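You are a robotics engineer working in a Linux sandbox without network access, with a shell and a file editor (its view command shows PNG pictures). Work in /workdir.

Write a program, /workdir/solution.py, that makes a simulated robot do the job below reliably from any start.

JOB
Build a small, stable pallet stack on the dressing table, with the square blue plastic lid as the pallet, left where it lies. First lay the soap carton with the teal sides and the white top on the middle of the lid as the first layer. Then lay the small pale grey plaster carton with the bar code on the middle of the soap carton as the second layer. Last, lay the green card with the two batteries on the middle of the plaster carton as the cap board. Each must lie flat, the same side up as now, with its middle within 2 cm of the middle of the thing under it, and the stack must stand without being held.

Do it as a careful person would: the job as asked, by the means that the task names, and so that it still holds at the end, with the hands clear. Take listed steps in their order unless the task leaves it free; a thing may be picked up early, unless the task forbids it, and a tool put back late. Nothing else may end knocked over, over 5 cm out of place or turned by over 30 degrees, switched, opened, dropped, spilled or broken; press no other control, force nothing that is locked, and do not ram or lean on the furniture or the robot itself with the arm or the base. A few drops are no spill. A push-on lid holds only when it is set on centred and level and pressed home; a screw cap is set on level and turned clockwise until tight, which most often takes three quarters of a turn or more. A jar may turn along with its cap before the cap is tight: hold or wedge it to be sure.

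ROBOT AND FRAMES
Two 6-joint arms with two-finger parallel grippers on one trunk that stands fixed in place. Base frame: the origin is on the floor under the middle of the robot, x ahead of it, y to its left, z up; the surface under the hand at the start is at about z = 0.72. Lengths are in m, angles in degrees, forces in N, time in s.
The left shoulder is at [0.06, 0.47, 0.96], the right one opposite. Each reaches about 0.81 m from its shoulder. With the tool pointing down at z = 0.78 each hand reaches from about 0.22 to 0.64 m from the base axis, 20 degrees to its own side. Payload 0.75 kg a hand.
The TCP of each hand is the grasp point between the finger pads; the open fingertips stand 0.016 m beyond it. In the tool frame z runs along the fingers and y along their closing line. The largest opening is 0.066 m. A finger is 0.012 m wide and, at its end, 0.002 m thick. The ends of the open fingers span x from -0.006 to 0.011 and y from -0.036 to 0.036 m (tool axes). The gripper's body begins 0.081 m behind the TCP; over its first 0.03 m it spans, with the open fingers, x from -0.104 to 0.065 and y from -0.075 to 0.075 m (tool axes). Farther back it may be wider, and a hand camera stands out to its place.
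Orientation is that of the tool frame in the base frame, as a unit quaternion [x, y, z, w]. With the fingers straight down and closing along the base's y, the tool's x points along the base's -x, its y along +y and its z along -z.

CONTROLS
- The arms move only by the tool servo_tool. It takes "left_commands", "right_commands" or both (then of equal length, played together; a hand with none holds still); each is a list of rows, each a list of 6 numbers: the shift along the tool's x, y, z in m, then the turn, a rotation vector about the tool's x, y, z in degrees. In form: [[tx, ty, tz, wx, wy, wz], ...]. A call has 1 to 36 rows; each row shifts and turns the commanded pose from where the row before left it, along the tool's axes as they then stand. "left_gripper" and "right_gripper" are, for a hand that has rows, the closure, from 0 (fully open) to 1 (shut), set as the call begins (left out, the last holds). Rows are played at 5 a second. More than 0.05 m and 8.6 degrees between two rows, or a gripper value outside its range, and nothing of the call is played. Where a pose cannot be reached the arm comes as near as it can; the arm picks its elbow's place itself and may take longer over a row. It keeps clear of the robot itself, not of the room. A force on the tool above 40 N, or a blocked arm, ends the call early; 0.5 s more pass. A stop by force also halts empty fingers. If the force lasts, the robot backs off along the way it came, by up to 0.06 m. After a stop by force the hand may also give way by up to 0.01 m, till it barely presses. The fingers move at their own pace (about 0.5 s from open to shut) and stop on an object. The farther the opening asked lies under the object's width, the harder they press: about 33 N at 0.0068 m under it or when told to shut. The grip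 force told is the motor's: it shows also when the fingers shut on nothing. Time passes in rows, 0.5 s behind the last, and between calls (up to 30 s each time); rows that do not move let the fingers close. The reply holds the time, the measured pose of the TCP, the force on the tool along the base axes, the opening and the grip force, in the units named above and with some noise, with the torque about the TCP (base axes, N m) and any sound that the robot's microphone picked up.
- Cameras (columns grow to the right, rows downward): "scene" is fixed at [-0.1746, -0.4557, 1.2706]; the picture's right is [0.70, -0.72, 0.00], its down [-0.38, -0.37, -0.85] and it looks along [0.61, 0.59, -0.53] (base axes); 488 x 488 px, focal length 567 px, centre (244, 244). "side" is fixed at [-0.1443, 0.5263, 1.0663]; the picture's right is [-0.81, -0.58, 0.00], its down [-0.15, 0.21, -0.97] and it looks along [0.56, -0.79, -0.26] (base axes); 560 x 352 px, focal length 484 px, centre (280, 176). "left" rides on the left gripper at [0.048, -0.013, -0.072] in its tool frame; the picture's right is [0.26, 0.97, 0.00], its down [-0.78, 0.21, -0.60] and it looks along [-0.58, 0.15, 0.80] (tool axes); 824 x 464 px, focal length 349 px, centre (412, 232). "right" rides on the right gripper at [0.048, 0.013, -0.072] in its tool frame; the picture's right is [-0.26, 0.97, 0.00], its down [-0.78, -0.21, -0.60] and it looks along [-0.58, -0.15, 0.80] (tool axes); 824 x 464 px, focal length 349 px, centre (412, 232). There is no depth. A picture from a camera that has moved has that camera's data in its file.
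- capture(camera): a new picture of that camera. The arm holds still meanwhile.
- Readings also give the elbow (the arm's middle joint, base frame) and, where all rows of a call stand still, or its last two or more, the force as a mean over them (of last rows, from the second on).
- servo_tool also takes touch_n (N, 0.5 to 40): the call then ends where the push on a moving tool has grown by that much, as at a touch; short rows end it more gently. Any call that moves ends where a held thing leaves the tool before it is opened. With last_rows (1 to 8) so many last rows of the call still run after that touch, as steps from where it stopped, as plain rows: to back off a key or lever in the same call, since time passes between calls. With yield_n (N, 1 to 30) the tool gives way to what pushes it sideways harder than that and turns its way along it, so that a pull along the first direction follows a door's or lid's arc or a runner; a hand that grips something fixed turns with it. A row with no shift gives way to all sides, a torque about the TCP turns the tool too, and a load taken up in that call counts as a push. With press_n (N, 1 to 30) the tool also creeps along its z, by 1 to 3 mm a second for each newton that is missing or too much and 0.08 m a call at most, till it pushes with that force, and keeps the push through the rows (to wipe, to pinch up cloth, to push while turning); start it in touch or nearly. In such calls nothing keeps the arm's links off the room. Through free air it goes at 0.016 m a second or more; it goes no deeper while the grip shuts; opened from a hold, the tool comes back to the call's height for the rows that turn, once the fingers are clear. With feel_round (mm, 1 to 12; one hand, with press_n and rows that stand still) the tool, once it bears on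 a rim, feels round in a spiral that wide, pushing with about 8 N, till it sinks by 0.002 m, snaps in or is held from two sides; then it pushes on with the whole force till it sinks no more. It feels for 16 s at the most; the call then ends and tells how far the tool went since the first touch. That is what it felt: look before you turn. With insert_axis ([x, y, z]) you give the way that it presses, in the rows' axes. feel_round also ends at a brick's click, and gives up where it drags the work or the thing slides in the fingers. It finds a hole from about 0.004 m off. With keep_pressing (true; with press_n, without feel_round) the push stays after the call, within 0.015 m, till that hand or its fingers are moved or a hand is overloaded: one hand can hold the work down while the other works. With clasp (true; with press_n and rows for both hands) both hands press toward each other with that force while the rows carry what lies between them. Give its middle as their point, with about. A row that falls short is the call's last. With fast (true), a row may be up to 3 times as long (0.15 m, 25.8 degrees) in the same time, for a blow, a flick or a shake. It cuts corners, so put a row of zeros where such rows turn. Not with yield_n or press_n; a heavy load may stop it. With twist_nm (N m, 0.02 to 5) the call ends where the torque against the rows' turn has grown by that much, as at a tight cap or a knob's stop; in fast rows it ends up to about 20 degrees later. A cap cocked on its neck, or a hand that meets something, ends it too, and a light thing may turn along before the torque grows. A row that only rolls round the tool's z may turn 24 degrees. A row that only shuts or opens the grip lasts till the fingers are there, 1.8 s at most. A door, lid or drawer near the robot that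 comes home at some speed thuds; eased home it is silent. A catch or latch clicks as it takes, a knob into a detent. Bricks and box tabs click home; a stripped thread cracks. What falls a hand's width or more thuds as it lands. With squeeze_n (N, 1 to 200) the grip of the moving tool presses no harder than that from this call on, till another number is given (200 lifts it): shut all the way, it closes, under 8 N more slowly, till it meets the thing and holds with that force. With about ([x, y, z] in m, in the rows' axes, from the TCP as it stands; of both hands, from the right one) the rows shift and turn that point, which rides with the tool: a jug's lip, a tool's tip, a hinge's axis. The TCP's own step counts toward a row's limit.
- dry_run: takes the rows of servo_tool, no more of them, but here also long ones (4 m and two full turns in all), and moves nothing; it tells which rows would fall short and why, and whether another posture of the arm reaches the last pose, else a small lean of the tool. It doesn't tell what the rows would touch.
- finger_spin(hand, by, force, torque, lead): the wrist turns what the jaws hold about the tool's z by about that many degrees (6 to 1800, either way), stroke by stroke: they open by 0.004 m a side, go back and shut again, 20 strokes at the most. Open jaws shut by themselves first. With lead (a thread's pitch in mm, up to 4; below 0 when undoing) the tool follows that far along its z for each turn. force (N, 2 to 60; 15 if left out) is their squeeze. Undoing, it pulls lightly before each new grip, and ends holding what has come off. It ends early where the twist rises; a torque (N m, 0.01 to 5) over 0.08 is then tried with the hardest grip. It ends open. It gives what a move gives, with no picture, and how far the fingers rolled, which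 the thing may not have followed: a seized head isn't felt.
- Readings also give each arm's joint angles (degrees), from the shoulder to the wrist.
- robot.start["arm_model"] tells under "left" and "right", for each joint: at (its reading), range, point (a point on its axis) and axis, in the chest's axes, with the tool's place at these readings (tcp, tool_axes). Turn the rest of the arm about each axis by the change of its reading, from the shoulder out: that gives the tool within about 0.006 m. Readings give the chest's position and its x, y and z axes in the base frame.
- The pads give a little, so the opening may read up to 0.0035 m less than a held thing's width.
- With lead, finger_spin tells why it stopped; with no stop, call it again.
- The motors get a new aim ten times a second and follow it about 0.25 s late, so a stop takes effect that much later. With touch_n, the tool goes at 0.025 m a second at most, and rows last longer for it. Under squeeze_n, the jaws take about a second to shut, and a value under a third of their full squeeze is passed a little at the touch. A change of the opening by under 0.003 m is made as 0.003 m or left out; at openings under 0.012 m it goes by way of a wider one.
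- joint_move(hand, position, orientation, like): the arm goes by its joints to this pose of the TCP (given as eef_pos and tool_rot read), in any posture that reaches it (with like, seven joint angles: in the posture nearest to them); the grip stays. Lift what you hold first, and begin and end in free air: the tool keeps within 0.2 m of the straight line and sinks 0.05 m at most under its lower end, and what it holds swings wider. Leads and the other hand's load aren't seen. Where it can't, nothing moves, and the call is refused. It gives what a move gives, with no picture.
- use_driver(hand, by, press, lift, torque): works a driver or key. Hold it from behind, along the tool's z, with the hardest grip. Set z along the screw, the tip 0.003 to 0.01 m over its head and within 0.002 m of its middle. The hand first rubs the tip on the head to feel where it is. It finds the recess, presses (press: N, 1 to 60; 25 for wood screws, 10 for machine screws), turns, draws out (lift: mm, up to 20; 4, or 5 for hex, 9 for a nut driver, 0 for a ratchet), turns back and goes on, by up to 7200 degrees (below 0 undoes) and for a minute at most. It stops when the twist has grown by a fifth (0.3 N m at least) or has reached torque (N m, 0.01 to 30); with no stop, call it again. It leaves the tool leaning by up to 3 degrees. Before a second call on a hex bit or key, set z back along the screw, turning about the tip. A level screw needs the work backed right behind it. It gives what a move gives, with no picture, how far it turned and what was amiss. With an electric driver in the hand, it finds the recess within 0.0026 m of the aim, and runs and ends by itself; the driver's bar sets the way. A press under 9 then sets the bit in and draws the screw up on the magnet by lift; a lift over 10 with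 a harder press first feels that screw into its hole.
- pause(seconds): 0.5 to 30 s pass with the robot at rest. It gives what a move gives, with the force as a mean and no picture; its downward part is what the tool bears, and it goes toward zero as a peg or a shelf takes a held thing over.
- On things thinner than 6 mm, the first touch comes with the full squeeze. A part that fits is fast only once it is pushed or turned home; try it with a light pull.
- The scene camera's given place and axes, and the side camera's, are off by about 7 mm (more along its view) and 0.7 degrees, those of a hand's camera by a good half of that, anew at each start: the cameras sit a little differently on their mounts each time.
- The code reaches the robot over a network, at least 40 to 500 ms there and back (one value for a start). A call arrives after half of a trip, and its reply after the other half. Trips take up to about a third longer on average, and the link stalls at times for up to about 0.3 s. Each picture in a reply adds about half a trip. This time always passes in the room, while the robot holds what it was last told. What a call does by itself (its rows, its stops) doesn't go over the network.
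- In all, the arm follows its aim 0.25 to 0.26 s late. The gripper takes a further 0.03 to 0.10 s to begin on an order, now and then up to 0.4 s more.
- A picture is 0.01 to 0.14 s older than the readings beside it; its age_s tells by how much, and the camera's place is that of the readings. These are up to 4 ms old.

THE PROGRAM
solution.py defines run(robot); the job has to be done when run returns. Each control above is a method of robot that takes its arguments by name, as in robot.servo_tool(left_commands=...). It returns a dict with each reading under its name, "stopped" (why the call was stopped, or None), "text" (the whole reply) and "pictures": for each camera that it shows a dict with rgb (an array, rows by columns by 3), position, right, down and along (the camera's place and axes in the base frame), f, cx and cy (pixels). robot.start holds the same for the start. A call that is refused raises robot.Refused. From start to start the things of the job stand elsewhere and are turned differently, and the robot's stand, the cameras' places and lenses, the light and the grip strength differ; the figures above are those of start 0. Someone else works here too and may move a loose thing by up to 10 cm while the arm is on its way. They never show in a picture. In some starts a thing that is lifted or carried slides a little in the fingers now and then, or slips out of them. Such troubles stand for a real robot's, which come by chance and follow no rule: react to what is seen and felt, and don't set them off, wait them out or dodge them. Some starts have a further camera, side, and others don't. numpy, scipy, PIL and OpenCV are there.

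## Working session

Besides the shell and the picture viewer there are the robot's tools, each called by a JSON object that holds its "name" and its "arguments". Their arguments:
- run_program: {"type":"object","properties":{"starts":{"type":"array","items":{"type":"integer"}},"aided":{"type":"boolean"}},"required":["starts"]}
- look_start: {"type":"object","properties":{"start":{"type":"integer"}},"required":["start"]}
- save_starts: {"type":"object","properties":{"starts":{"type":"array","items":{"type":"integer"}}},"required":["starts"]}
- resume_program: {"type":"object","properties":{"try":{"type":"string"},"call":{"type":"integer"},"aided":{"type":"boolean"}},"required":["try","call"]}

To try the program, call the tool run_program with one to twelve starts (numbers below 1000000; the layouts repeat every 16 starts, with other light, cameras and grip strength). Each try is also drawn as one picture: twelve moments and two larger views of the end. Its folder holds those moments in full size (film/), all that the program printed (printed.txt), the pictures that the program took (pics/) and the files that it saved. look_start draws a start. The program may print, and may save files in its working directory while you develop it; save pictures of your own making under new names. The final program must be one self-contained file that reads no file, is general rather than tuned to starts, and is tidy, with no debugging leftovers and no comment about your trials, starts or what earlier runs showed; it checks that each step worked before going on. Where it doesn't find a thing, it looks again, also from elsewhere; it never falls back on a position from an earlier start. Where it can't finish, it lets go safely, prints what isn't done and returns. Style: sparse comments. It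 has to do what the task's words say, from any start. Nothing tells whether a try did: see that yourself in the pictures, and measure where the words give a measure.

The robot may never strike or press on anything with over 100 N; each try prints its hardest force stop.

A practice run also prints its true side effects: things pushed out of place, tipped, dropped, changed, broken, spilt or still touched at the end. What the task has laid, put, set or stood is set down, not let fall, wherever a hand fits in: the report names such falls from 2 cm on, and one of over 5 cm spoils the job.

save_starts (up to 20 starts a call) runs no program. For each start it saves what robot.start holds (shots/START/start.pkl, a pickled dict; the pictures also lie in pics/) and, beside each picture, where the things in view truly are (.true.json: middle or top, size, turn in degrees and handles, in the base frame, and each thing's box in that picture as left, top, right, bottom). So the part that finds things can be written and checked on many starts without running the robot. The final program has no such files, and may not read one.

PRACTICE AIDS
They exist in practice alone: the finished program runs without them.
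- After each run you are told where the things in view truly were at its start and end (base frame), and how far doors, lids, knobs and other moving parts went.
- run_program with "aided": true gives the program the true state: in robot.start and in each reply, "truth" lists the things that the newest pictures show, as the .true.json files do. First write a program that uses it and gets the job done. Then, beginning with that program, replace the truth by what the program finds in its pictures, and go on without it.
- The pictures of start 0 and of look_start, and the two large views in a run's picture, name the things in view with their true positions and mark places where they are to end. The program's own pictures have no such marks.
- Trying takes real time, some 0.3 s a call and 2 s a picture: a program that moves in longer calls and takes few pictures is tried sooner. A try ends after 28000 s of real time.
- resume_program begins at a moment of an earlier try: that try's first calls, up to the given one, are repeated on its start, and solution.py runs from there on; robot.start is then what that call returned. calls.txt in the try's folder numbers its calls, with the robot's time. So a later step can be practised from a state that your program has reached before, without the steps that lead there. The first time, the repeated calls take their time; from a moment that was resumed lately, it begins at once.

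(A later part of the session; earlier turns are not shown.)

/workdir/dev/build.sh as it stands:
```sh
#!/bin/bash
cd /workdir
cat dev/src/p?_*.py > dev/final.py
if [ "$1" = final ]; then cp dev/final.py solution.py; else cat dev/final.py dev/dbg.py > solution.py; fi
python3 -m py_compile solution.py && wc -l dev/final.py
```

```bash
cd /workdir; cat dev/src/p5_plan.py dev/src/p6_job.py dev/dbg.py
```

```text
# Planning

Grip = namedtuple("Grip", "width tip opening release squeeze")
GRIPS = {
    "soap": Grip(0.052, 0.010, OPEN, OPEN, 8),
    "plaster": Grip(0.047, 0.004, OPEN, OPEN, 6),
    "card": Grip(0.035, 0.004, 0.049, 0.052, 8),
}
RELAY_COST = 1.6
HOVER = 0.02


def grasps(name, leans=(0, -7, 7)):
    """Tool poses in the thing's frame, and what each costs."""
    shape, grip = SHAPES[name], GRIPS[name]
    yaws = (0, 180, 90, 270) if shape.size[0] < OPEN else (0, 180)
    yaw, tilt, lean = np.transpose(list(itertools.product(yaws, (0, 10, 20, 29, 37), leans)))
    G = down((0, 0, 0), yaw, tilt, lean)
    tips = apply(G, block((-0.006, 0.011, 2), (-grip.opening / 2, grip.opening / 2, 2), (0.016, 0.016, 1)))
    pad = apply(G, [(0.002, 0, 0.016 - (shape.height - grip.tip) / 2)])[:, 0]
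    G[:, :3, 3] = np.c_[shape.handle[:2] - pad[:, :2], grip.tip - tips[..., 2].min(1)]
    return G, (tilt / 27) ** 2 + tilt / 60 + 0.025 * abs(lean) / shape.height * 0.15 + 3 * (yaw % 180 > 0)


def lookout(tool, name):
    """Where the hand's camera has the whole of a thing in view before it takes it."""
    return backed(tool, 0.085, 0.04 if name == "card" else 0.025)


class Planner:
    """Chooses hands, grasps and resting places by their reach and by the room they leave."""

    def __init__(self, world):
        self.world, self.failures = world, {}

    def cost(self, arm, tools, name, floor):
        """What it costs to have the tool at these poses, with the thing's underside at a height."""
        world = self.world
        cost = arm.strain(world.reading(arm, tools)) + np.minimum(0.3 * arm.strain(world.reading(arm, lookout(tools, name))), 1)
        reached = np.isfinite(cost)
        points = apply(tools[reached], np.vstack(hand_parts(GRIPS[name].opening)))
        room, height = world.room_at(points), points[..., 2] - TABLE
        over = ramp(room, 0.01, -0.008) * ramp(height, 0.06, 0.04) + ramp(room, -0.005, -0.05) * ramp(height, 0.16, 0.11)
        cost[reached] += 2.5 * over.max(1, initial=0) + 5 * over.mean(1)
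        for other, T in world.lying(name):
            if world.top(other) > floor + 0.002:
                cost[reached] += 8 * ramp(SHAPES[other].distance(T, points).min(1, initial=1), 0.016, 0) ** 2
        return cost

    def seat(self, name, support, yaw):
        """The thing's pose on its support, turned against it. The card's heavy end is drawn in."""
        under = self.world.T[support]
        middle = [*SHAPES[support].centre(under)[:2], self.world.top(support)]
        return flat(middle, yaw_of(under) + yaw) @ pose(p=(-0.35 * SHAPES[name].handle[0], 0, 0))

    def seat_costs(self, arm, name, support, holds):
        """The soap lies level across the lid's rim on a diagonal; the others lie best along their support."""
        yaws = np.arange(0, 360, 15)
        askew = abs(wrap(yaws - 45, 90)) / 30 if support == "lid" else abs(wrap(yaws, 180)) / 110
        seats = self.seat(name, support, yaws)
        return yaws, askew + self.cost(arm, seats @ holds[:, None], name, self.world.top(support))

    def spots(self, name, support):
        """Free places on the table, with what it costs to go on from each to the support."""
        world, radius = self.world, SHAPES[name].radius
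        points = GRID[::6, ::6][inside_by(world.ground)[::6, ::6] > 0.025]
        cramped = 3 * ramp(world.room_at(points), radius + 0.015, 0)
        for other, T in world.lying(name):
            cramped += 8 * ramp(SHAPES[other].distance(T, points), radius + 0.025, radius - 0.01) ** 2
        cramped += 2 * norm(points[:, :2] - world.T[name][:2, 3], axis=1) + 4 * abs(points[:, 1])
        best = np.argsort(cramped)[:24]
        spots = flat(points[best, None], np.arange(0, 360, 30)).reshape(-1, 4, 4)
        cost = np.repeat(cramped[best] - cramped.min(), 12)
        if support:
            G, effort = grasps(name, [0])
            cost += RELAY_COST + np.min([
                (effort + self.seat_costs(arm, name, support, G)[1].min(1))[:, None] + self.cost(arm, spots @ G[:, None], name, TABLE)
                for arm in world.arms.values()], axis=(0, 1)).clip(0, 30)
        return spots, cost

    def destinations(self, arm, name, support, holds, starts, spots):
        """For each hold, the cost of each place: first the seats on the support, then the spots."""
        places, cost = spots[0], spots[1] + self.cost(arm, spots[0] @ holds[:, None], name, TABLE)
        yaws = []
        if support:
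            yaws, seated = self.seat_costs(arm, name, support, holds)
            places, cost = np.vstack([self.seat(name, support, yaws), places]), np.hstack([seated, cost])
        roll = arm.joints(places @ holds[:, None])[..., 5] - arm.joints(starts)[:, None, 5]
        return yaws, cost + abs(roll) / 300

    def pick(self, name, support):
        """The best hand and grasp, with a key to remember it by."""
        world, spots = self.world, self.spots(name, support)
        (G, effort), holds, options = grasps(name), grasps(name, [0])[0], []
        for arm in world.arms.values():
            onward = self.destinations(arm, name, support, holds, world.T[name] @ holds, spots)[1].min(1)
            cost = effort + self.cost(arm, world.T[name] @ G, name, world.T[name][2, 3]) + np.repeat(onward, len(G) // len(holds))
            options += [(c + self.failures.get((name, arm.name, i), 0), (name, arm.name, i)) for i, c in enumerate(cost)]
        cost, key = min(options)
        if cost > 25:
            raise GiveUp(f"neither hand can get at the {name}")
        return world.arms[key[1]], G[key[2]], key

    def place(self, support):
        """Where the held thing goes: a turn on the support, or else a pose on the table."""
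        world = self.world
        arm, name, spots = world.holder, world.held, self.spots(world.held, support)
        yaws, cost = self.destinations(arm, name, support, self.carried()[None], world.tool(arm)[None], spots)
        best = cost[0].argmin()
        if not np.isfinite(cost[0, best]):
            raise GiveUp(f"there is no place in reach for the {name}")
        return (yaws[best], None) if best < len(yaws) else (None, spots[0][best - len(yaws)])

    def carried(self):
        """The tool's pose over a level place for the held thing, so that its lowest corner just touches."""
        world, shape = self.world, SHAPES[self.world.held]
        G = inv(world.hold)
        yaw, pitch, lean = Rot.from_matrix(G[:3, :3] @ np.diag([-1, 1, -1])).as_euler("ZYX", degrees=True)
        G = down((0, 0, 0), yaw, np.clip(-pitch, -8, 38), lean)
        thing = G @ world.hold
        return shifted(G, -np.r_[shape.centre(thing)[:2], apply(thing, shape.hull)[:, 2].min()])

    def vantage(self, view, support, above):
        """A tool pose beside the support from which the held thing hides little of it."""
        world, arm = self.world, self.world.holder
        angle, distance, rise = block((0, 330, 12), (0.06, 0.12, 3), (0, 0.03, 2)).T
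        tools = shifted(above, turn("Z", angle)[:, :, 0] * distance[:, None] + rise[:, None] * UP)
        view = view.without([])
        view.T = view.mount
        view.hide(apply(world.hold, SHAPES[world.held].hull))
        seen = sum(shown(view, SHAPES[name], inv(tools) @ world.T[name]) * weight for name, weight in ((support, 1), ("lid", 0.3)))
        detour = norm(tools[:, :3, 3] - world.tool(arm)[:3, 3], axis=1) + distance + 2 * rise
        cost = self.cost(arm, tools, world.held, world.top(support)) + 6 * detour + 10 * np.maximum(self.headroom(arm, tools), 0) - 5 * seen
        return tools[cost.argmin()] if np.isfinite(cost.min()) else above

    def headroom(self, arm, tools):
        """How far the hand, with what it holds, must rise to pass clear of all that lies beneath."""
        world, parts = self.world, hand_parts(arm.gap)
        if world.holder is arm:
            parts += (apply(world.hold, SHAPES[world.held].points),)
        points = apply(tools, np.vstack(parts))
        room = world.room_at(points)
        floor = TABLE + HOVER + 0.04 * ramp(room, 0.01, -0.01) + 0.1 * ramp(room, -0.015, -0.06)
        for name, T in world.lying():
            beside = SHAPES[name].distance(T, points * (1, 1, 0) + T[2, 3] * UP)
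            floor = np.maximum(floor, world.top(name) + HOVER - 1.5 * np.maximum(beside - 0.02, 0))
        return (floor - points[..., 2]).max(-1)

    def route(self, arm, goal):
        """Tool poses to the goal: well above things with an empty hand, low with a full one."""
        start = self.world.tool(arm)
        poses = np.vstack([[start], arm.path(start, goal)])
        rise = self.headroom(arm, poses)
        if self.world.holder is arm:
            rise = np.maximum(rise, -np.minimum(*(norm(poses[:, :2, 3] - end[:2, 3], axis=1) for end in (start, goal))))
        else:
            rise = np.maximum(rise + 0.03, 0)
        poses = shifted(poses, rise[:, None] * UP)
        return np.vstack([arm.path(start, poses[0]), poses[1:], arm.path(poses[-1], goal)])


# The job

class Setback(Exception):
    """A step went wrong; the job goes on from what can be seen."""


class GiveUp(Exception):
    """The job can't be finished."""


class Job:
    def __init__(self, robot):
        self.robot = robot
        self.arms = {name: Arm(robot, name) for name in ("left", "right")}
        self.world = World(robot, self.arms)
        self.planner = Planner(self.world)
        self.laid = dict.fromkeys(STACK, 0)
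        self.active = None

    def check(self, arm, done, trouble):
        if self.world.holder is arm and arm.gap < GRIPS[self.world.held].width - 0.008:
            raise Setback(f"the {self.world.held} slipped out")
        if not done:
            raise Setback(trouble)

    def travel(self, arm, goal):
        self.active = arm
        self.check(arm, arm.follow(self.world.reading(arm, self.planner.route(arm, goal))), "the arm was stopped")

    def settle(self, arm, goal, tolerance=0.0012):
        self.check(arm, arm.settle(self.world.reading(arm, goal), tolerance), "the hand did not get there")

    def withdraw(self, arm, distance):
        return arm.go(backed(arm.T, distance), step=0.008)

    def park(self, *arms):
        for arm in arms:
            home = down((0.3, 0.36 * arm.side, 0.97), -30 * arm.side)
            if differ(self.world.tool(arm), home, 0.05, 20):
                self.travel(arm, home)

    def other(self, arm):
        return next(other for other in self.arms.values() if other is not arm)

    def see(self, camera, name):
        view = self.world.look(camera)
        return view.seen.get(name) or self.world.find(view, name)

    def viewpoints(self):
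        """Yields cameras to look with, moving the hands out of the way and then over the table."""
        yield from self.world.fixed
        self.park(*self.arms.values())
        yield from self.world.fixed
        for x, y, z, yaw in ((0.3, 0.08, 0.95, 0), (0.28, 0.28, 0.95, 0), (0.43, 0.12, 0.94, -50), (0.42, 0.3, 0.95, 20)):
            for arm in self.arms.values():
                self.park(self.other(arm))
                self.travel(arm, down((x, y * arm.side, z), yaw * arm.side))
                yield arm.name

    def locate(self, views=()):
        """Looks from one place after another until no thing is missing."""
        world, seen = self.world, []
        for view in itertools.chain(views, map(world.look, self.viewpoints())):
            seen.append(view)
            for name in STACK:
                if name in world.missing:
                    world.find(view, name)
            if not world.missing and len(seen) >= len(views):
                return seen
        raise GiveUp(f"the {' and the '.join(sorted(world.missing))} could not be found")

    def survey(self):
        world, pictures = self.world, self.robot.start["pictures"]
        views = self.locate([world.look(camera, pictures[camera]) for camera in world.fixed + list(self.arms)])
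        for view in views:
            for name in STACK:
                if name not in view.seen:
                    world.track(view, name)
        world.map_table(views)

    def in_place(self, name):
        world, support = self.world, STACK[STACK.index(name) - 1]
        if name == world.held or {name, support} & world.missing or world.beneath(name, world.T[name]) != support:
            return False
        offset = SHAPES[name].centre(world.T[name]) - SHAPES[support].centre(world.T[support])
        strict = self.laid[name] < 3 and not any(world.beneath(other, T) == name for other, T in world.lying())
        return norm(offset[:2]) < (0.014 if strict else 0.018) and tilt_of(world.T[name]) < 9

    def next_move(self):
        """The next thing to move and what it goes on: nothing, if it is merely in the way."""
        world = self.world
        for support, name in zip(STACK, STACK[1:]):
            if not self.in_place(name):
                pile = {name, support}
                for other, T in sorted(world.lying(name), key=lambda item: item[1][2, 3]):
                    if world.beneath(other, T) in pile:
                        pile.add(other)
                pile -= {name, support}
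                return (max(pile, key=world.top), None) if pile else (name, support)
        return None

    def confirm(self, camera, name, expected, distance):
        if not self.see(camera, name):
            self.world.missing.add(name)
            raise Setback(f"the {name} is not where it was")
        if differ(self.world.T[name], expected, distance, 15):
            raise Setback(f"the {name} has moved")

    def pick_up(self, name, support):
        world, grip = self.world, GRIPS[name]
        arm, grasp, key = self.planner.pick(name, support)
        self.planner.failures[key] = self.planner.failures.get(key, 0) + 0.5
        self.park(self.other(arm))
        self.travel(arm, lookout(world.T[name] @ grasp, name))
        if abs(arm.gap - grip.opening) > 0.002:
            arm.grip(grip.opening)
        self.confirm(arm.name, name, world.T[name], 0.025)
        self.check(arm, np.isfinite(arm.strain(world.reading(arm, world.T[name] @ grasp))), "it is out of reach")
        self.settle(arm, backed(world.T[name] @ grasp, SHAPES[name].height - grip.tip + 0.018), 0.002)
        self.confirm(arm.name, name, world.T[name], 0.01)
        for _ in range(3):
            self.settle(arm, world.T[name] @ grasp)
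            self.confirm(arm.name, name, world.T[name], 0.008)
            if not differ(world.tool(arm), world.T[name] @ grasp, 0.003, 5):
                break
        arm.grip(0, squeeze_n=grip.squeeze)
        width = grip.width if abs(grasp[1, 1]) > 0.7 else SHAPES[name].size[0]
        self.check(arm, abs(arm.gap - width) < 0.005, f"the fingers missed the {name}")
        world.take(arm, name)
        self.check(arm, arm.go(shifted(arm.T, HOVER * UP), step=0.007), "the lift was stopped")

    def watch(self, arm, support):
        """Looks with the holding hand; the support must not be seen to have gone."""
        world = self.world
        view = world.look(arm.name)
        self.check(arm, True, None)
        if support and view.seen[support] is False:
            self.follow_support(support, view)
        return view

    def follow_support(self, support, view):
        world = self.world
        if not (world.find(view, support) or any(self.see(camera, support) for camera in world.fixed)):
            world.missing.add(support)
            raise Setback(f"the {support} is not where it was")

    def put_down(self, support):
        world, planner = self.world, self.planner
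        arm, name = world.holder, world.held
        view = self.watch(arm, None)
        yaw, spot = planner.place(support)
        support = support if spot is None else None

        def goal(height):
            return shifted((planner.seat(name, support, yaw) if support else spot) @ planner.carried(), height * UP)

        if support:
            planned = world.T[support]
            self.travel(arm, planner.vantage(view, support, goal(HOVER)))
            view = self.watch(arm, support)
            if not view.seen[support]:
                self.follow_support(support, view)
            self.check(arm, not differ(world.T[support], planned, 0.025, 15), f"the {support} has moved")
            self.check(arm, self.next_move() == (name, support), "the stack has changed")
        self.travel(arm, goal(HOVER))
        self.settle(arm, goal(HOVER), 0.003)
        planned = goal(0)
        self.watch(arm, support)
        if support and world.look("scene").seen[support] is False:
            self.follow_support(support, view)
        self.check(arm, not differ(goal(0), planned, 0.015, 15), "the place has moved")
        self.settle(arm, goal(0.008), 0.0015)
        self.lower(arm, goal(0)[2, 3])
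        self.watch(arm, None)
        self.let_go(arm)
        self.laid[name] += bool(support)
        self.travel(arm, lookout(planned, name))
        if not self.see(arm.name, name):
            world.missing.add(name)

    def lower(self, arm, height):
        """Goes down in small steps until the held thing bears, about at the tool's expected height."""
        aim, stalled = arm.T, 0
        while True:
            before, aim = arm.T[2, 3], shifted(aim, -0.003 * UP)
            self.check(arm, arm.follow(aim[None], free=False), "setting down was stopped")
            stalled = stalled + 1 if before - arm.T[2, 3] < 0.0013 else 0
            above = self.world.tool(arm)[2, 3] - height
            if stalled and above < 0.003 * stalled:
                return
            self.check(arm, stalled < 4 and above > -0.009, "the place is not as high as it was")

    def let_go(self, arm):
        name = self.world.held
        arm.relax()
        self.world.release()
        arm.grip(GRIPS[name].release if arm.gap < GRIPS[name].width + 0.005 else OPEN)
        self.withdraw(arm, SHAPES[name].height + 0.012)

    def recover(self):
        """Gets the working hand clear after a setback."""
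        world, arm = self.world, self.active
        if world.held and arm.gap < GRIPS[world.held].width - 0.008:
            lost = world.held
            world.release()
            world.missing.add(lost)
            arm.go(shifted(arm.T, 0.04 * UP), step=0.01)
            arm.grip(OPEN)
        if world.held:
            arm.go(shifted(arm.T, np.clip(self.planner.headroom(arm, world.tool(arm)), 0.005, 0.04) * UP), step=0.007)
        elif arm:
            if arm.gap < OPEN - 0.003:
                arm.grip(min(arm.gap + 0.014, OPEN))
            self.withdraw(arm, np.clip(self.planner.headroom(arm, world.tool(arm)) + 0.03, 0, 0.08))
            view = world.look(arm.name)
            for name in STACK:
                if name in world.missing and name in world.T:
                    world.find(view, name)

    def step(self):
        """Does the next thing that is needed. Returns whether the stack is finished."""
        world = self.world
        if world.ground is None:
            self.survey()
        elif world.held:
            name, support = self.next_move() if not world.missing else (None, None)
            self.put_down(support if name == world.held else None)
        elif world.missing:
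            self.locate()
        elif self.next_move():
            self.pick_up(*self.next_move())
        else:
            self.park(*self.arms.values())
            verdicts = [world.look(camera).seen[STACK[-1]] for camera in world.fixed]
            if False in verdicts and True not in verdicts:
                world.missing.add(STACK[-1])
            return not self.next_move()
        return False

    def build(self):
        for _ in range(45):
            try:
                if self.step():
                    return
            except Setback as setback:
                print(f"Setback: {setback}.")
                self.recover()
        raise GiveUp("too many tries failed")

    def stand_down(self):
        """Sets down whatever is held and takes the hands clear."""
        world = self.world
        with contextlib.suppress(Setback, GiveUp, self.robot.Refused):
            if world.held:
                self.put_down(None)
        with contextlib.suppress(Setback, self.robot.Refused):
            if world.held:
                arm, T = world.holder, world.tool(world.holder) @ world.hold
                drop = apply(T, SHAPES[world.held].hull)[:, 2].min() - world.top(world.beneath(world.held, T))
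                with contextlib.suppress(Setback):
                    self.lower(arm, world.tool(arm)[2, 3] - drop)
                self.let_go(arm)
            self.park(*self.arms.values())


def run(robot):
    job = Job(robot)
    try:
        job.build()
        print("Done: the soap, the plaster and the card are stacked on the lid.")
    except (GiveUp, robot.Refused) as reason:
        job.stand_down()
        undone = [name for name in STACK[1:] if not job.in_place(name)]
        print(f"Not done, because {reason}. Not known to be in place: {', '.join(undone) or 'nothing'}.")


# ---- practice-only logging ----
import pickle, sys, time, traceback
_N = {'food box lid': 'lid', 'soap box': 'soap', 'plaster box': 'plaster', 'battery pack': 'card'}
_F = open('notes.txt', 'w'); _L = []; _TR = {}; _Q = {}; _run = run; _cnt = [0]
np.set_printoptions(precision=1, suppress=True, linewidth=200)
def _p(*a): _F.write(' '.join(map(str, a)) + '\n'); _F.flush()
def _who():
    f = sys._getframe(2); names = []
    while f:
        if f.f_code.co_name in ('pick_up', 'put_down', 'survey', 'locate', 'recover', 'lower', 'let_go', 'park', 'travel', 'settle', 'stand_down') : names.append(f.f_code.co_name[:4] + (str(f.f_lineno - f.f_code.co_firstlineno) if '_' in f.f_code.co_name else ''))
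        f = f.f_back
    return '.'.join(dict.fromkeys(names[::-1]))
class _Robot:
    def __init__(s, r): s.r = r; s.start = r.start; s.Refused = r.Refused; s.learn(r.start); _L.append(('start', r.start))
    def learn(s, r):
        for t in r.get('truth') or []:
            if t['name'] in _N: _TR[_N[t['name']]] = t
    def servo_tool(s, **k):
        r = s.r.servo_tool(**k); _L.append(('servo', k, r)); _cnt[0] += 1
        if r['stopped']: _p('   STOP', _who(), r['stopped'][:110])
        return r
    def capture(s, **k):
        r = s.r.capture(**k); s.learn(r); _L.append(('capture', k, r)); _cnt[0] += 1; return r
_best = best_fit
def best_fit(view, shape, starts):
    f = _best(view, shape, starts); k = next(k for k, s in SHAPES.items() if s is shape)
    if k not in _Q or f.quality > _Q[k].quality: _Q[k] = f
    return f
def _err(w, k):
    if k not in w.T or k not in _TR or 'lid' not in w.T or 'lid' not in _TR: return ' ' * 10
    ref = 'lid'
    e = (SHAPES[k].centre(w.T[k]) - SHAPES[ref].centre(w.T[ref]) - _TR[k]['centre'] + _TR[ref]['centre']) * 1e3
    return ' %3.0f%3.0f%3.0f' % tuple(e) if k != 'lid' else ''
_look = World.look
def look(w, camera, picture=None):
    _Q.clear(); v = _look(w, camera, picture); s = '%3d %-14s %s' % (_cnt[0], _who()[:14], camera[:2])
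    for k in STACK:
        s += ' |' + ('H' if k == w.held else '') + {None: '-', True: '+', False: 'x'}[v.seen.get(k)] + ('%.2f/%.1f' % (_Q[k].quality, _Q[k].shown) if k in _Q else '') + (_err(w, k) if _TR else '')
    if w.held: s += ' hold %s %.0f' % (SHAPES[w.held].centre(w.hold) * 1e3, np.degrees(np.arcsin(w.hold[0, 2])))
    _p(s)
    _L.append(('state', _cnt[0], camera, _who(), {k: inv(w.eye(v)) @ T for k, T in w.T.items()}, dict(v.seen), {k: T.copy() for k, T in w.T.items()}, dict(_TR)))
    return v
World.look = look
_find = World.find
def find(w, v, name, *a):
    r = _find(w, v, name, *a); _p('     find', name, v.camera, r, (w.T[name][:3, 3] * 1e3).round() if r else ''); return r
World.find = find
_pick = Planner.pick
def pick(s, name, support):
    t = time.time(); arm, G, key = _pick(s, name, support)
    _p('PICK', name, '->', support, arm.name, Rot.from_matrix(G[:3, :3] @ np.diag([-1, 1, -1])).as_euler('ZYX', degrees=True).round(), 'cost %.1f' % s.cost(arm, (s.world.T[name] @ G)[None], name, s.world.T[name][2, 3])[0], '%.1fs' % (time.time() - t)); return arm, G, key
Planner.pick = pick
_place = Planner.place
def place(s, support):
    r = _place(s, support); _p('PLACE', support, r[0], '' if r[1] is None else (r[1][:3, 3] * 1e3, yaw_of(r[1]))); return r
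Planner.place = place
_follow = Arm.follow
def follow(a, poses, free=True):
    r = _follow(a, poses, free); f = _L[-1][2][a.name + '_force']
    _p('        %3d mv %-18s n%d err %s F%.0f gap %.1f' % (_cnt[0], _who()[:18], len(poses), (a.T[:3, 3] - poses[-1][:3, 3]) * 1e3, norm(f), a.gap * 1e3)); return r
Arm.follow = follow
_print = print
def print(*a): _p('!!', *a); _print(*a)
def run(robot):
    t = time.time()
    try: _run(_Robot(robot))
    except Exception: _p(traceback.format_exc()); _print(traceback.format_exc())
    _print('calls', _cnt[0], 'real %.0fs' % (time.time() - t))
    pickle.dump(_L, open('log.pkl', 'wb'))
```

```bash
cd /workdir; dev/build.sh; df -h . | tail -1
```

```text
1260 dev/final.py
/dev/vda        252G  2.6G   79G   4% /
```

{"name": "run_program", "arguments": {"starts": [0], "aided": true}}

```text
start 0: the program ran to its end; ended at 225 s after 142 calls; force stops 0; side effects: none; picture: runs/006_start0/film.png
truly, at the start (base frame, m): soap box middle [0.361, 0.122, 0.737], turned -90.0 degrees; food box lid middle [0.444, -0.152, 0.724], turned -86.0 degrees; plaster box middle [0.5, -0.03, 0.729], turned 104.0 degrees; battery pack middle [0.321, -0.213, 0.728], turned 0.0 degrees; toner cap middle [0.588, -0.166, 0.844], turned -40.0 degrees; powder brush middle [0.573, 0.083, 0.732], turned -32.0 degrees; toner bottle middle [0.588, -0.166, 0.79], turned -40.0 degrees; coral lip tint cap middle [0.6, -0.087, 0.804], turned -78.0 degrees; hair brush middle [0.635, 0.08, 0.732], turned -86.0 degrees; eye cream jar lid middle [0.606, -0.213, 0.762], turned -90.0 degrees; sun cream tube middle [0.612, -0.131, 0.779], turned 105.0 degrees; baby oil cap middle [0.674, -0.217, 0.837], turned -82.0 degrees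; coral lip tint middle [0.6, -0.087, 0.758], turned -78.0 degrees; violet perfume cap middle [0.64, -0.163, 0.788], turned -40.0 degrees; eye cream jar middle [0.606, -0.213, 0.745], turned -90.0 degrees; serum cap middle [0.657, -0.093, 0.81], turned -160.0 degrees
truly, at the end (base frame, m): soap box middle [0.443, -0.153, 0.746], turned -130.0 degrees; food box lid middle [0.446, -0.151, 0.724], turned -85.0 degrees; plaster box middle [0.444, -0.154, 0.773], turned 50.0 degrees; battery pack middle [0.443, -0.156, 0.79], turned 49.0 degrees; lip tint middle [0.333, -0.629, 0.757], turned -65.0 degrees; television power button middle [0.531, -0.53, 0.759], slid to -0.0 (shut 0.0, open 0.002); cotton pad box middle [0.492, -0.599, 0.775], turned -90.0 degrees; toner cap middle [0.588, -0.166, 0.844], turned -40.0 degrees; cloudy pouch middle [0.6, -0.425, 0.726]; toner bottle middle [0.588, -0.166, 0.79], turned -40.0 degrees; eye cream jar lid middle [0.606, -0.213, 0.762], turned -90.0 degrees; powder compact lid middle [0.614, -0.287, 0.739], turned to -0.0 degrees (shut 0.0, open 110.0); powder compact middle [0.614, -0.287, 0.729], turned -90.0 degrees; eye cream jar middle [0.606, -0.213, 0.745], turned -90.0 degrees; face wash tube middle [0.312, -0.72, 0.782], turned 140.0 degrees; emery board middle [0.632, -0.339, 0.725], turned 0.0 degrees
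truly, parts that move: powder compact lid turns from 0 (shut) to 110 (open) degrees: -0 at the start, -0 to -0 on the way, -0 at the end; television power button slides from 0 (shut) to 2 (open) mm: -0 at the start, -0 to -0 on the way, -0 at the end
Setback: the soap is not where it was.
Done: the soap, the plaster and the card are stacked on the lid.
calls 142 real 237s
```

View /workdir/runs/006_start0/film.png

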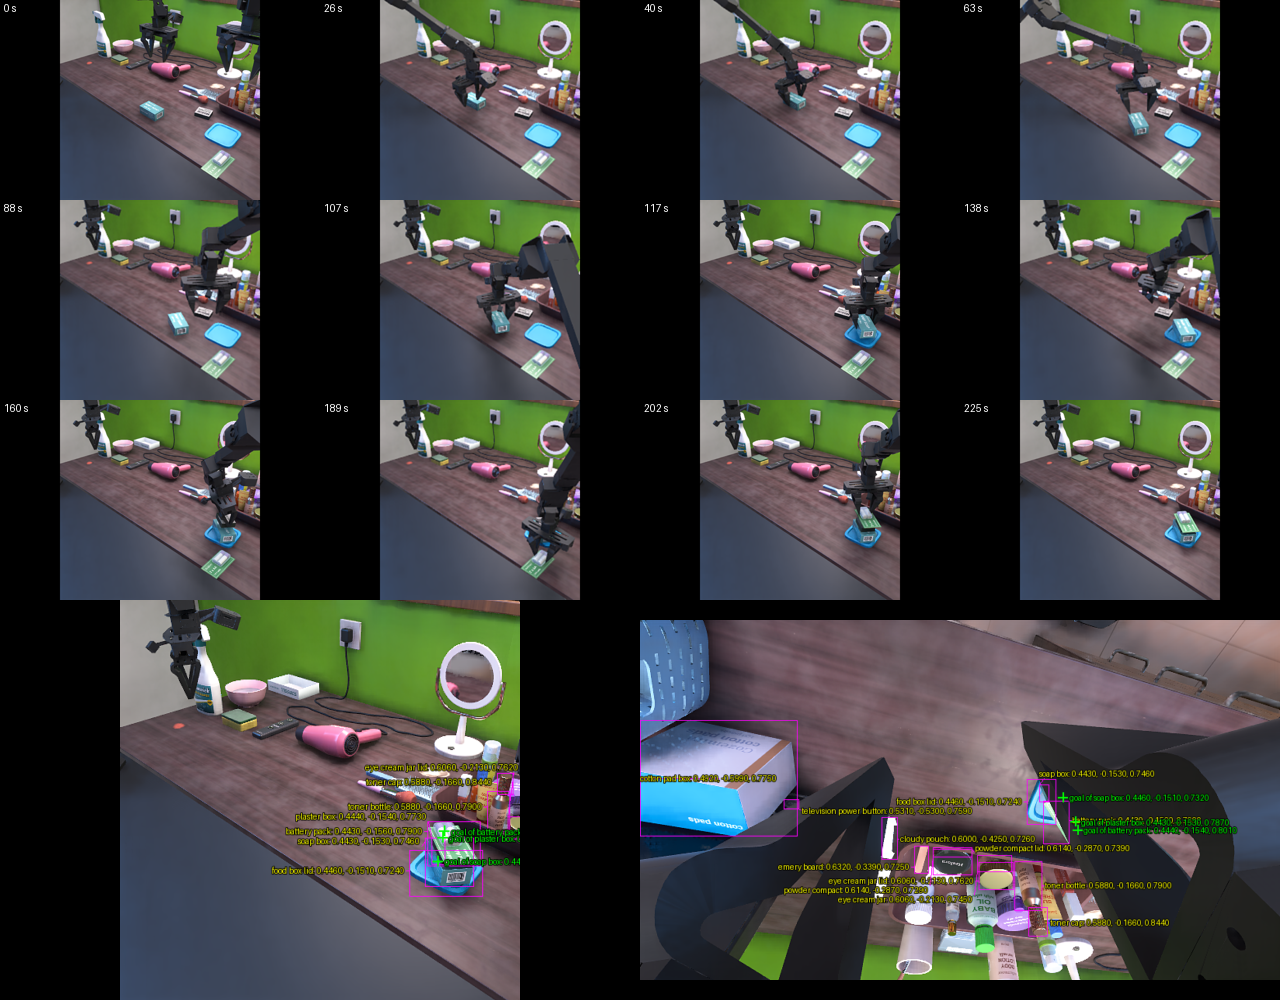

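```bash
cd /workdir; cat runs/006_start0/notes.txt
```

```text
  0 surv           sc |-           |-           |-           |-          
  0 surv           si |-           |-           |-           |-          
  0 surv           le |-           |-           |-           |-          
  0 surv           ri |-           |-           |-           |-          
     find lid scene True [ 433. -173.  720.]
     find soap scene True [350. 102. 720.]
     find plaster scene True [489. -51. 720.]
     find card scene True [ 306. -234.  720.]
PICK soap -> lid left [180.   0.   0.] cost 0.0 0.3s
          2 mv pick4.park.trav    n11 err [-1.2  0.2  5.1] F15 gap 66.1
          4 mv pick5.trav         n20 err [-0.2  0.7  1.1] F6 gap 66.1
  5 pick8          le |+1.10/1.0 |+1.04/1.0   1 -0  0 |+1.01/0.7   0 -1 -1 |+0.87/1.0  -0  0 -1
          6 mv pick10.sett        n5 err [ 1.8 -1.3  1. ] F14 gap 66.1
          7 mv pick10.sett        n1 err [ 1.6 -3.5  3.9] F18 gap 66.1
          8 mv pick10.sett        n1 err [ 0.3 -0.2  1.2] F6 gap 66.1
  9 pick11         le |+1.04/0.7 |x0.10/0.8 -57-45  0 |+0.96/0.5   0 -1 -1 |+1.03/0.7  -0  0 -1
     find soap left False 
!! Setback: the soap is not where it was.
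         10 mv reco               n4 err [ 0.1  3.  -0.5] F9 gap 66.1
 11 reco           le |+1.06/1.0 |x0.10/0.8 -57-45  0 |+0.97/0.5   0 -1 -1 |+0.89/1.0  -0  0 -1
     find soap left True [416. 164. 720.]
PICK soap -> lid left [180. -10.   0.] cost 0.0 0.3s
         12 mv pick5.trav         n8 err [-0.1 -2.   1.1] F17 gap 66.1
 13 pick8          le |+1.08/1.0 |+1.05/1.0   0 -1 -0 |+0.98/1.0   0 -0 -1 |+0.82/1.0   0  0 -1
         14 mv pick10.sett        n5 err [-2.5 -0.  -0.7] F14 gap 66.1
         15 mv pick10.sett        n1 err [-1.4 -1.  -0.7] F13 gap 66.1
 16 pick11         le |+1.06/1.0 |+1.05/0.8   0 -1  0 |+0.95/1.0   0 -1 -1 |+0.85/1.0   0  0 -1
         17 mv pick13.sett        n4 err [ 1.2 -0.5  1.9] F14 gap 66.1
         18 mv pick13.sett        n1 err [ 0.7 -0.8 -0.3] F6 gap 66.1
 19 pick14         le |+1.03/1.0 |+0.96/0.8   0 -1  0 |+0.98/1.0   0 -1 -1 |+0.77/1.0   0  0 -1
         21 mv pick21             n3 err [-1.7  0.7 -1.7] F19 gap 51.8
 22 put_3          le |+1.06/1.0 |H+0.95/0.7   2 -1 -0 |+0.99/1.0   0 -1 -1 |+0.80/0.6   0  0 -1 hold [2.3 0.1 7.8] -10
PLACE lid None (array([368.,  -8., 720.]), np.float64(59.99999999999999))
         23 mv put_18.trav        n11 err [ 0.2  4.1 -6. ] F24 gap 51.8
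         24 mv put_19.sett        n1 err [ 2.2 -0.4 -0.9] F6 gap 51.8
 25 put_21         le |- |H+1.05/0.7   1  0  0 |+0.94/0.3   0 -1 -1 |+0.83/1.0   0  0 -1 hold [2.3 0.2 7.9] -10
         26 mv put_25.sett        n1 err [ 3.3 -3.3  5. ] F6 gap 51.8
         27 mv put_25.sett        n1 err [ 0.3  1.3 -2.1] F7 gap 51.8
         28 mv put_25.sett        n1 err [-1.5 -0.3 -1.3] F9 gap 51.8
         29 mv put_25.sett        n1 err [-1.  -0.6  0.5] F19 gap 51.8
         30 mv put_26.lowe        n1 err [ 0.4 -1.9  2.1] F4 gap 51.8
         31 mv put_26.lowe        n1 err [-0.6 -0.4 -1.5] F22 gap 51.8
         32 mv put_26.lowe        n1 err [-0.3 -1.3  0.7] F15 gap 51.8
 33 put_27         le |- |H+1.05/0.7   1 -1 -1 |-   0 -1 -1 |+0.83/1.0   0  0 -1 hold [2.3 0.1 7.8] -10
         36 mv put_28.let_5       n6 err [ 1.6 -3.5  4.4] F26 gap 65.8
         37 mv put_30.trav        n6 err [1.3 0.4 0.6] F23 gap 65.8
 38 put_31         le |+1.06/0.4 |+1.05/1.0  -1 -1  0 |+0.99/1.0   0 -1 -1 |+0.81/1.0   0  1 -1
PICK soap -> lid right [0. 0. 0.] cost 0.0 0.3s
         40 mv pick4.park.trav    n21 err [-2.6 -1.7  6.3] F13 gap 65.8
         42 mv pick5.trav         n21 err [ 1.9 -1.2 -2.5] F24 gap 66.1
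 43 pick8          ri |+1.10/0.4 |+0.97/1.0  -0  0 -0 |+0.95/0.3   0 -0 -1 |-   0  1 -1
         44 mv pick10.sett        n5 err [-0.1  1.2  2. ] F28 gap 66.1
         45 mv pick10.sett        n1 err [-0.5  1.  -0.5] F19 gap 66.1
 46 pick11         ri |- |+1.03/0.8  -0  0 -0 |-   1 -0 -1 |-   0  1 -1
         47 mv pick13.sett        n4 err [-0.1  0.7  2. ] F6 gap 66.1
         48 mv pick13.sett        n1 err [ 0.3  1.7 -0.5] F8 gap 66.1
         49 mv pick13.sett        n1 err [-0.3  0.6 -2. ] F16 gap 66.1
         50 mv pick13.sett        n1 err [-0.7 -0.1 -2.9] F19 gap 66.1
 51 pick14         ri |- |+0.93/0.7  -0  0 -0 |-   1 -0 -1 |-   0  1 -1
         52 mv pick13.sett        n1 err [-1.3 -1.7 -3.8] F19 gap 66.1
         53 mv pick13.sett        n1 err [-1.5 -2.5 -1.2] F12 gap 66.1
         54 mv pick13.sett        n1 err [ 1.4 -0.4 -0.6] F24 gap 66.1
         55 mv pick13.sett        n1 err [ 1.6 -0.  -0.4] F9 gap 66.1
 56 pick14         ri |- |+1.00/0.7  -0  0 -0 |-   1 -0 -1 |-   0  1 -1
         58 mv pick21             n3 err [-2.4 -2.  -8.5] F26 gap 51.8
 59 put_3          ri |- |H+1.04/0.6  -1  2  0 |-   1 -0 -1 |-   0  1 -1 hold [2.8 0.1 7.9] -0
PLACE lid 45 
         60 mv put_12.trav        n7 err [ 1.8 -0.4  3.2] F23 gap 51.8
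 61 put_13         ri |+0.91/0.4 |H+0.99/0.6  -1  2 -0 |+0.93/0.9   1 -0 -1 |-   0  1 -1 hold [2.8 0.1 7.8] -0
         62 mv put_18.trav        n8 err [-1.7  0.2  1. ] F21 gap 51.8
         63 mv put_19.sett        n1 err [-1.3  0.5 -0.7] F20 gap 51.8
 64 put_21         ri |- |H+0.88/0.6  -0  0 -0 |+1.04/0.5   1 -0 -1 |-   0  1 -1 hold [2.8 0.  7.9] -0
 65 put_22         sc |+1.08/0.7 |H-  -1  0 -0 |+1.04/0.6   1 -0 -1 |+1.09/1.0   0  1 -1 hold [2.8 0.  7.9] -0
         66 mv put_25.sett        n1 err [-0.2 -1.3  1.2] F19 gap 51.8
         67 mv put_25.sett        n1 err [ 1.5 -0.6  0.3] F8 gap 51.8
         68 mv put_25.sett        n1 err [ 1.7  0.5 -1. ] F22 gap 51.8
         69 mv put_25.sett        n1 err [-1.4 -0.8 -0.8] F12 gap 51.8
         70 mv put_26.lowe        n1 err [-0.5 -0.1  2.9] F4 gap 51.8
         71 mv put_26.lowe        n1 err [-2.1 -1.5  1.1] F11 gap 51.8
         72 mv put_26.lowe        n1 err [-2.4 -1.4  1.9] F19 gap 51.8
         73 mv put_26.lowe        n1 err [-1.  -0.5  4.5] F15 gap 51.8
 74 put_27         ri |- |H+0.97/0.6   1  1  0 |+1.03/0.7   2  1 -1 |-   1  2 -1 hold [2.8 0.  7.5] 1
         77 mv put_28.let_5       n6 err [0.9 0.3 1.4] F20 gap 65.8
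         78 mv put_30.trav        n6 err [-0.9  1.7  2.1] F20 gap 65.8
 79 put_31         ri |+1.15/0.6 |+0.94/1.0   0 -0 -1 |+1.03/1.0   1  1 -1 |-   1  1 -1
PICK plaster -> soap right [-90. -20.   0.] cost 0.6 0.6s
         80 mv pick5.trav         n9 err [-1.1 -2.1  1. ] F7 gap 65.8
 81 pick8          ri |- |+0.96/0.5   0 -0 -0 |+1.05/1.0   1  1 -1 |-   1  1 -1
         82 mv pick10.sett        n5 err [ 0.  -4.1 -3.3] F27 gap 65.8
         83 mv pick10.sett        n1 err [-0.4 -0.1 -1.1] F17 gap 65.8
 84 pick11         ri |- |-   0 -0 -1 |+1.02/1.0   1  1 -1 |-   1  1 -1
         85 mv pick13.sett        n3 err [-1.3  0.1 -1.3] F27 gap 65.8
         86 mv pick13.sett        n1 err [ 0.1  1.1 -0.6] F6 gap 65.8
         87 mv pick13.sett        n1 err [1.  1.4 0.1] F28 gap 65.8
         88 mv pick13.sett        n1 err [ 0.8 -0.3 -0.8] F15 gap 65.8
 89 pick14         ri |- |-   0 -0 -1 |+0.93/0.9   1  1 -1 |-   1  1 -1
         91 mv pick21             n3 err [ 1.4  0.6 -0.2] F28 gap 58.8
 92 put_3          ri |- |-   0 -0 -1 |H+0.89/0.8   2  1 -1 |-   1  1 -1 hold [ 3.3 -0.2 12.7] -19
PLACE soap 0 
         93 mv put_12.trav        n14 err [-2.8 -1.8  0.6] F21 gap 58.8
 94 put_13         ri |- |+0.89/0.7   0  0 -1 |H+0.90/0.8   2 -0 -2 |+1.11/0.3   1  1 -1 hold [ 3.2 -0.2 12.9] -19
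         95 mv put_18.trav        n6 err [2.1 2.2 3.4] F23 gap 58.8
         96 mv put_19.sett        n1 err [-0.8 -1.6 -1.6] F8 gap 58.8
 97 put_21         ri |- |+0.84/0.4   0  0 -1 |H+0.86/0.8   2 -1 -3 |+1.22/0.3   1  1 -1 hold [ 3.2 -0.2 12.9] -19
 98 put_22         sc |+1.00/0.6 |+0.63/0.7   0 -0 -1 |H-   2  0 -2 |+1.13/1.0   1  1 -1 hold [ 3.2 -0.2 12.9] -19
         99 mv put_25.sett        n1 err [-0.2 -1.  -0.7] F18 gap 58.8
        100 mv put_26.lowe        n1 err [2.2 0.2 0.9] F12 gap 58.8
        101 mv put_26.lowe        n1 err [ 2.  -0.2  0.8] F4 gap 58.8
        102 mv put_26.lowe        n1 err [ 1.4 -0.8  1.3] F6 gap 58.8
        103 mv put_26.lowe        n1 err [ 2.6 -0.8  4. ] F8 gap 59.2
104 put_27         ri |- |+0.69/0.5   1  0 -1 |H+0.90/0.8   2 -1 -2 |+1.13/0.2   1  1 -1 hold [ 3.3 -0.1 12.8] -18
        107 mv put_28.let_5       n4 err [2.7 3.1 3. ] F9 gap 65.8
        108 mv put_30.trav        n7 err [-2.1  0.6  0.8] F9 gap 65.8
109 put_31         ri |+1.01/0.3 |+0.73/0.8   0 -0 -1 |+1.03/1.0   1 -0 -2 |+1.31/0.8   0  0 -1
PICK card -> plaster right [0. 0. 0.] cost 0.1 0.3s
        110 mv pick5.trav         n10 err [1.6 2.4 3.4] F17 gap 65.8
112 pick8          ri |- |+0.81/0.3   0 -0 -1 |+1.03/0.5   1  0 -2 |+1.33/1.0   0  0 -1
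        113 mv pick10.sett        n6 err [-1.1 -1.1  0.8] F14 gap 47.9
114 pick11         ri |- |-0.77/0.2   0 -0 -1 |+0.99/0.3   1  0 -2 |+1.23/0.6   0 -0 -1
        115 mv pick13.sett        n3 err [ 0.9  0.3 -0.4] F12 gap 47.9
116 pick14         ri |- |-0.58/0.3   0 -0 -1 |-   1  0 -2 |+1.18/0.5   0 -0 -1
        118 mv pick21             n3 err [-0.1 -1.9 -2.6] F12 gap 35.7
119 put_3          ri |- |-   0 -0 -1 |-   1  0 -2 |H+1.17/0.4   0 -0 -1 hold [23.7 -2.9 10.4] 0
PLACE plaster 0 
        120 mv put_12.trav        n14 err [2.4 2.6 2.6] F11 gap 35.7
121 put_13         ri |- |-0.64/0.2   0 -0 -1 |+1.01/0.6   1  0 -2 |H+1.25/0.4  -1 -0 -1 hold [23.9 -2.9 10.4] 1
        122 mv put_18.trav        n8 err [-1.8 -0.3 -3.2] F23 gap 35.7
        123 mv put_19.sett        n1 err [0.3 1.2 1.2] F11 gap 35.7
124 put_21         ri |- |-   0 -0 -1 |-   1  0 -2 |H+1.22/0.4  -0  0 -1 hold [23.9 -3.1 10.4] 1
125 put_22         sc |+0.97/0.5 |x0.56/0.5   0 -0 -1 |+0.85/0.3   1  0 -2 |H-  -0 -0 -1 hold [23.9 -3.1 10.4] 1
        126 mv put_25.sett        n2 err [-2.1 -4.7 -1.8] F8 gap 35.7
        127 mv put_25.sett        n1 err [-3.7 -2.5 -2.9] F19 gap 35.7
        128 mv put_25.sett        n1 err [1.  1.4 0.3] F15 gap 35.7
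        129 mv put_25.sett        n1 err [ 1.5  1.1 -0.1] F19 gap 35.7
        130 mv put_26.lowe        n1 err [-0.4 -0.5 -1.1] F15 gap 35.7
        131 mv put_26.lowe        n1 err [ 0.3  0.4 -0.7] F21 gap 35.7
        132 mv put_26.lowe        n1 err [1.3 1.4 1.5] F15 gap 35.7
133 put_27         ri |- |-   0 -0 -1 |-   0 -1 -2 |H+1.12/0.4   0 -0 -1 hold [24.  -3.1 10.2] 1
        136 mv put_28.let_5       n4 err [ 0.7  1.7 -1.9] F10 gap 51.4
        137 mv put_30.trav        n7 err [1.6 1.1 4. ] F20 gap 51.4
138 put_31         ri |+1.14/0.4 |-   0 -0 -1 |-   0 -1 -2 |+1.10/1.0  -0 -1 -1
        140 mv park.trav          n15 err [ 0.2 -1.   4.3] F13 gap 51.4
141                sc |+1.01/0.5 |-0.58/0.5   0 -1 -1 |-   0 -1 -2 |+0.95/1.0   0 -1 -0
142                si |+0.83/0.5 |-0.54/0.5  -0 -1 -1 |+0.92/0.2  -0 -1 -1 |+0.89/1.0   0 -1 -0
!! Done: the soap, the plaster and the card are stacked on the lid.
```

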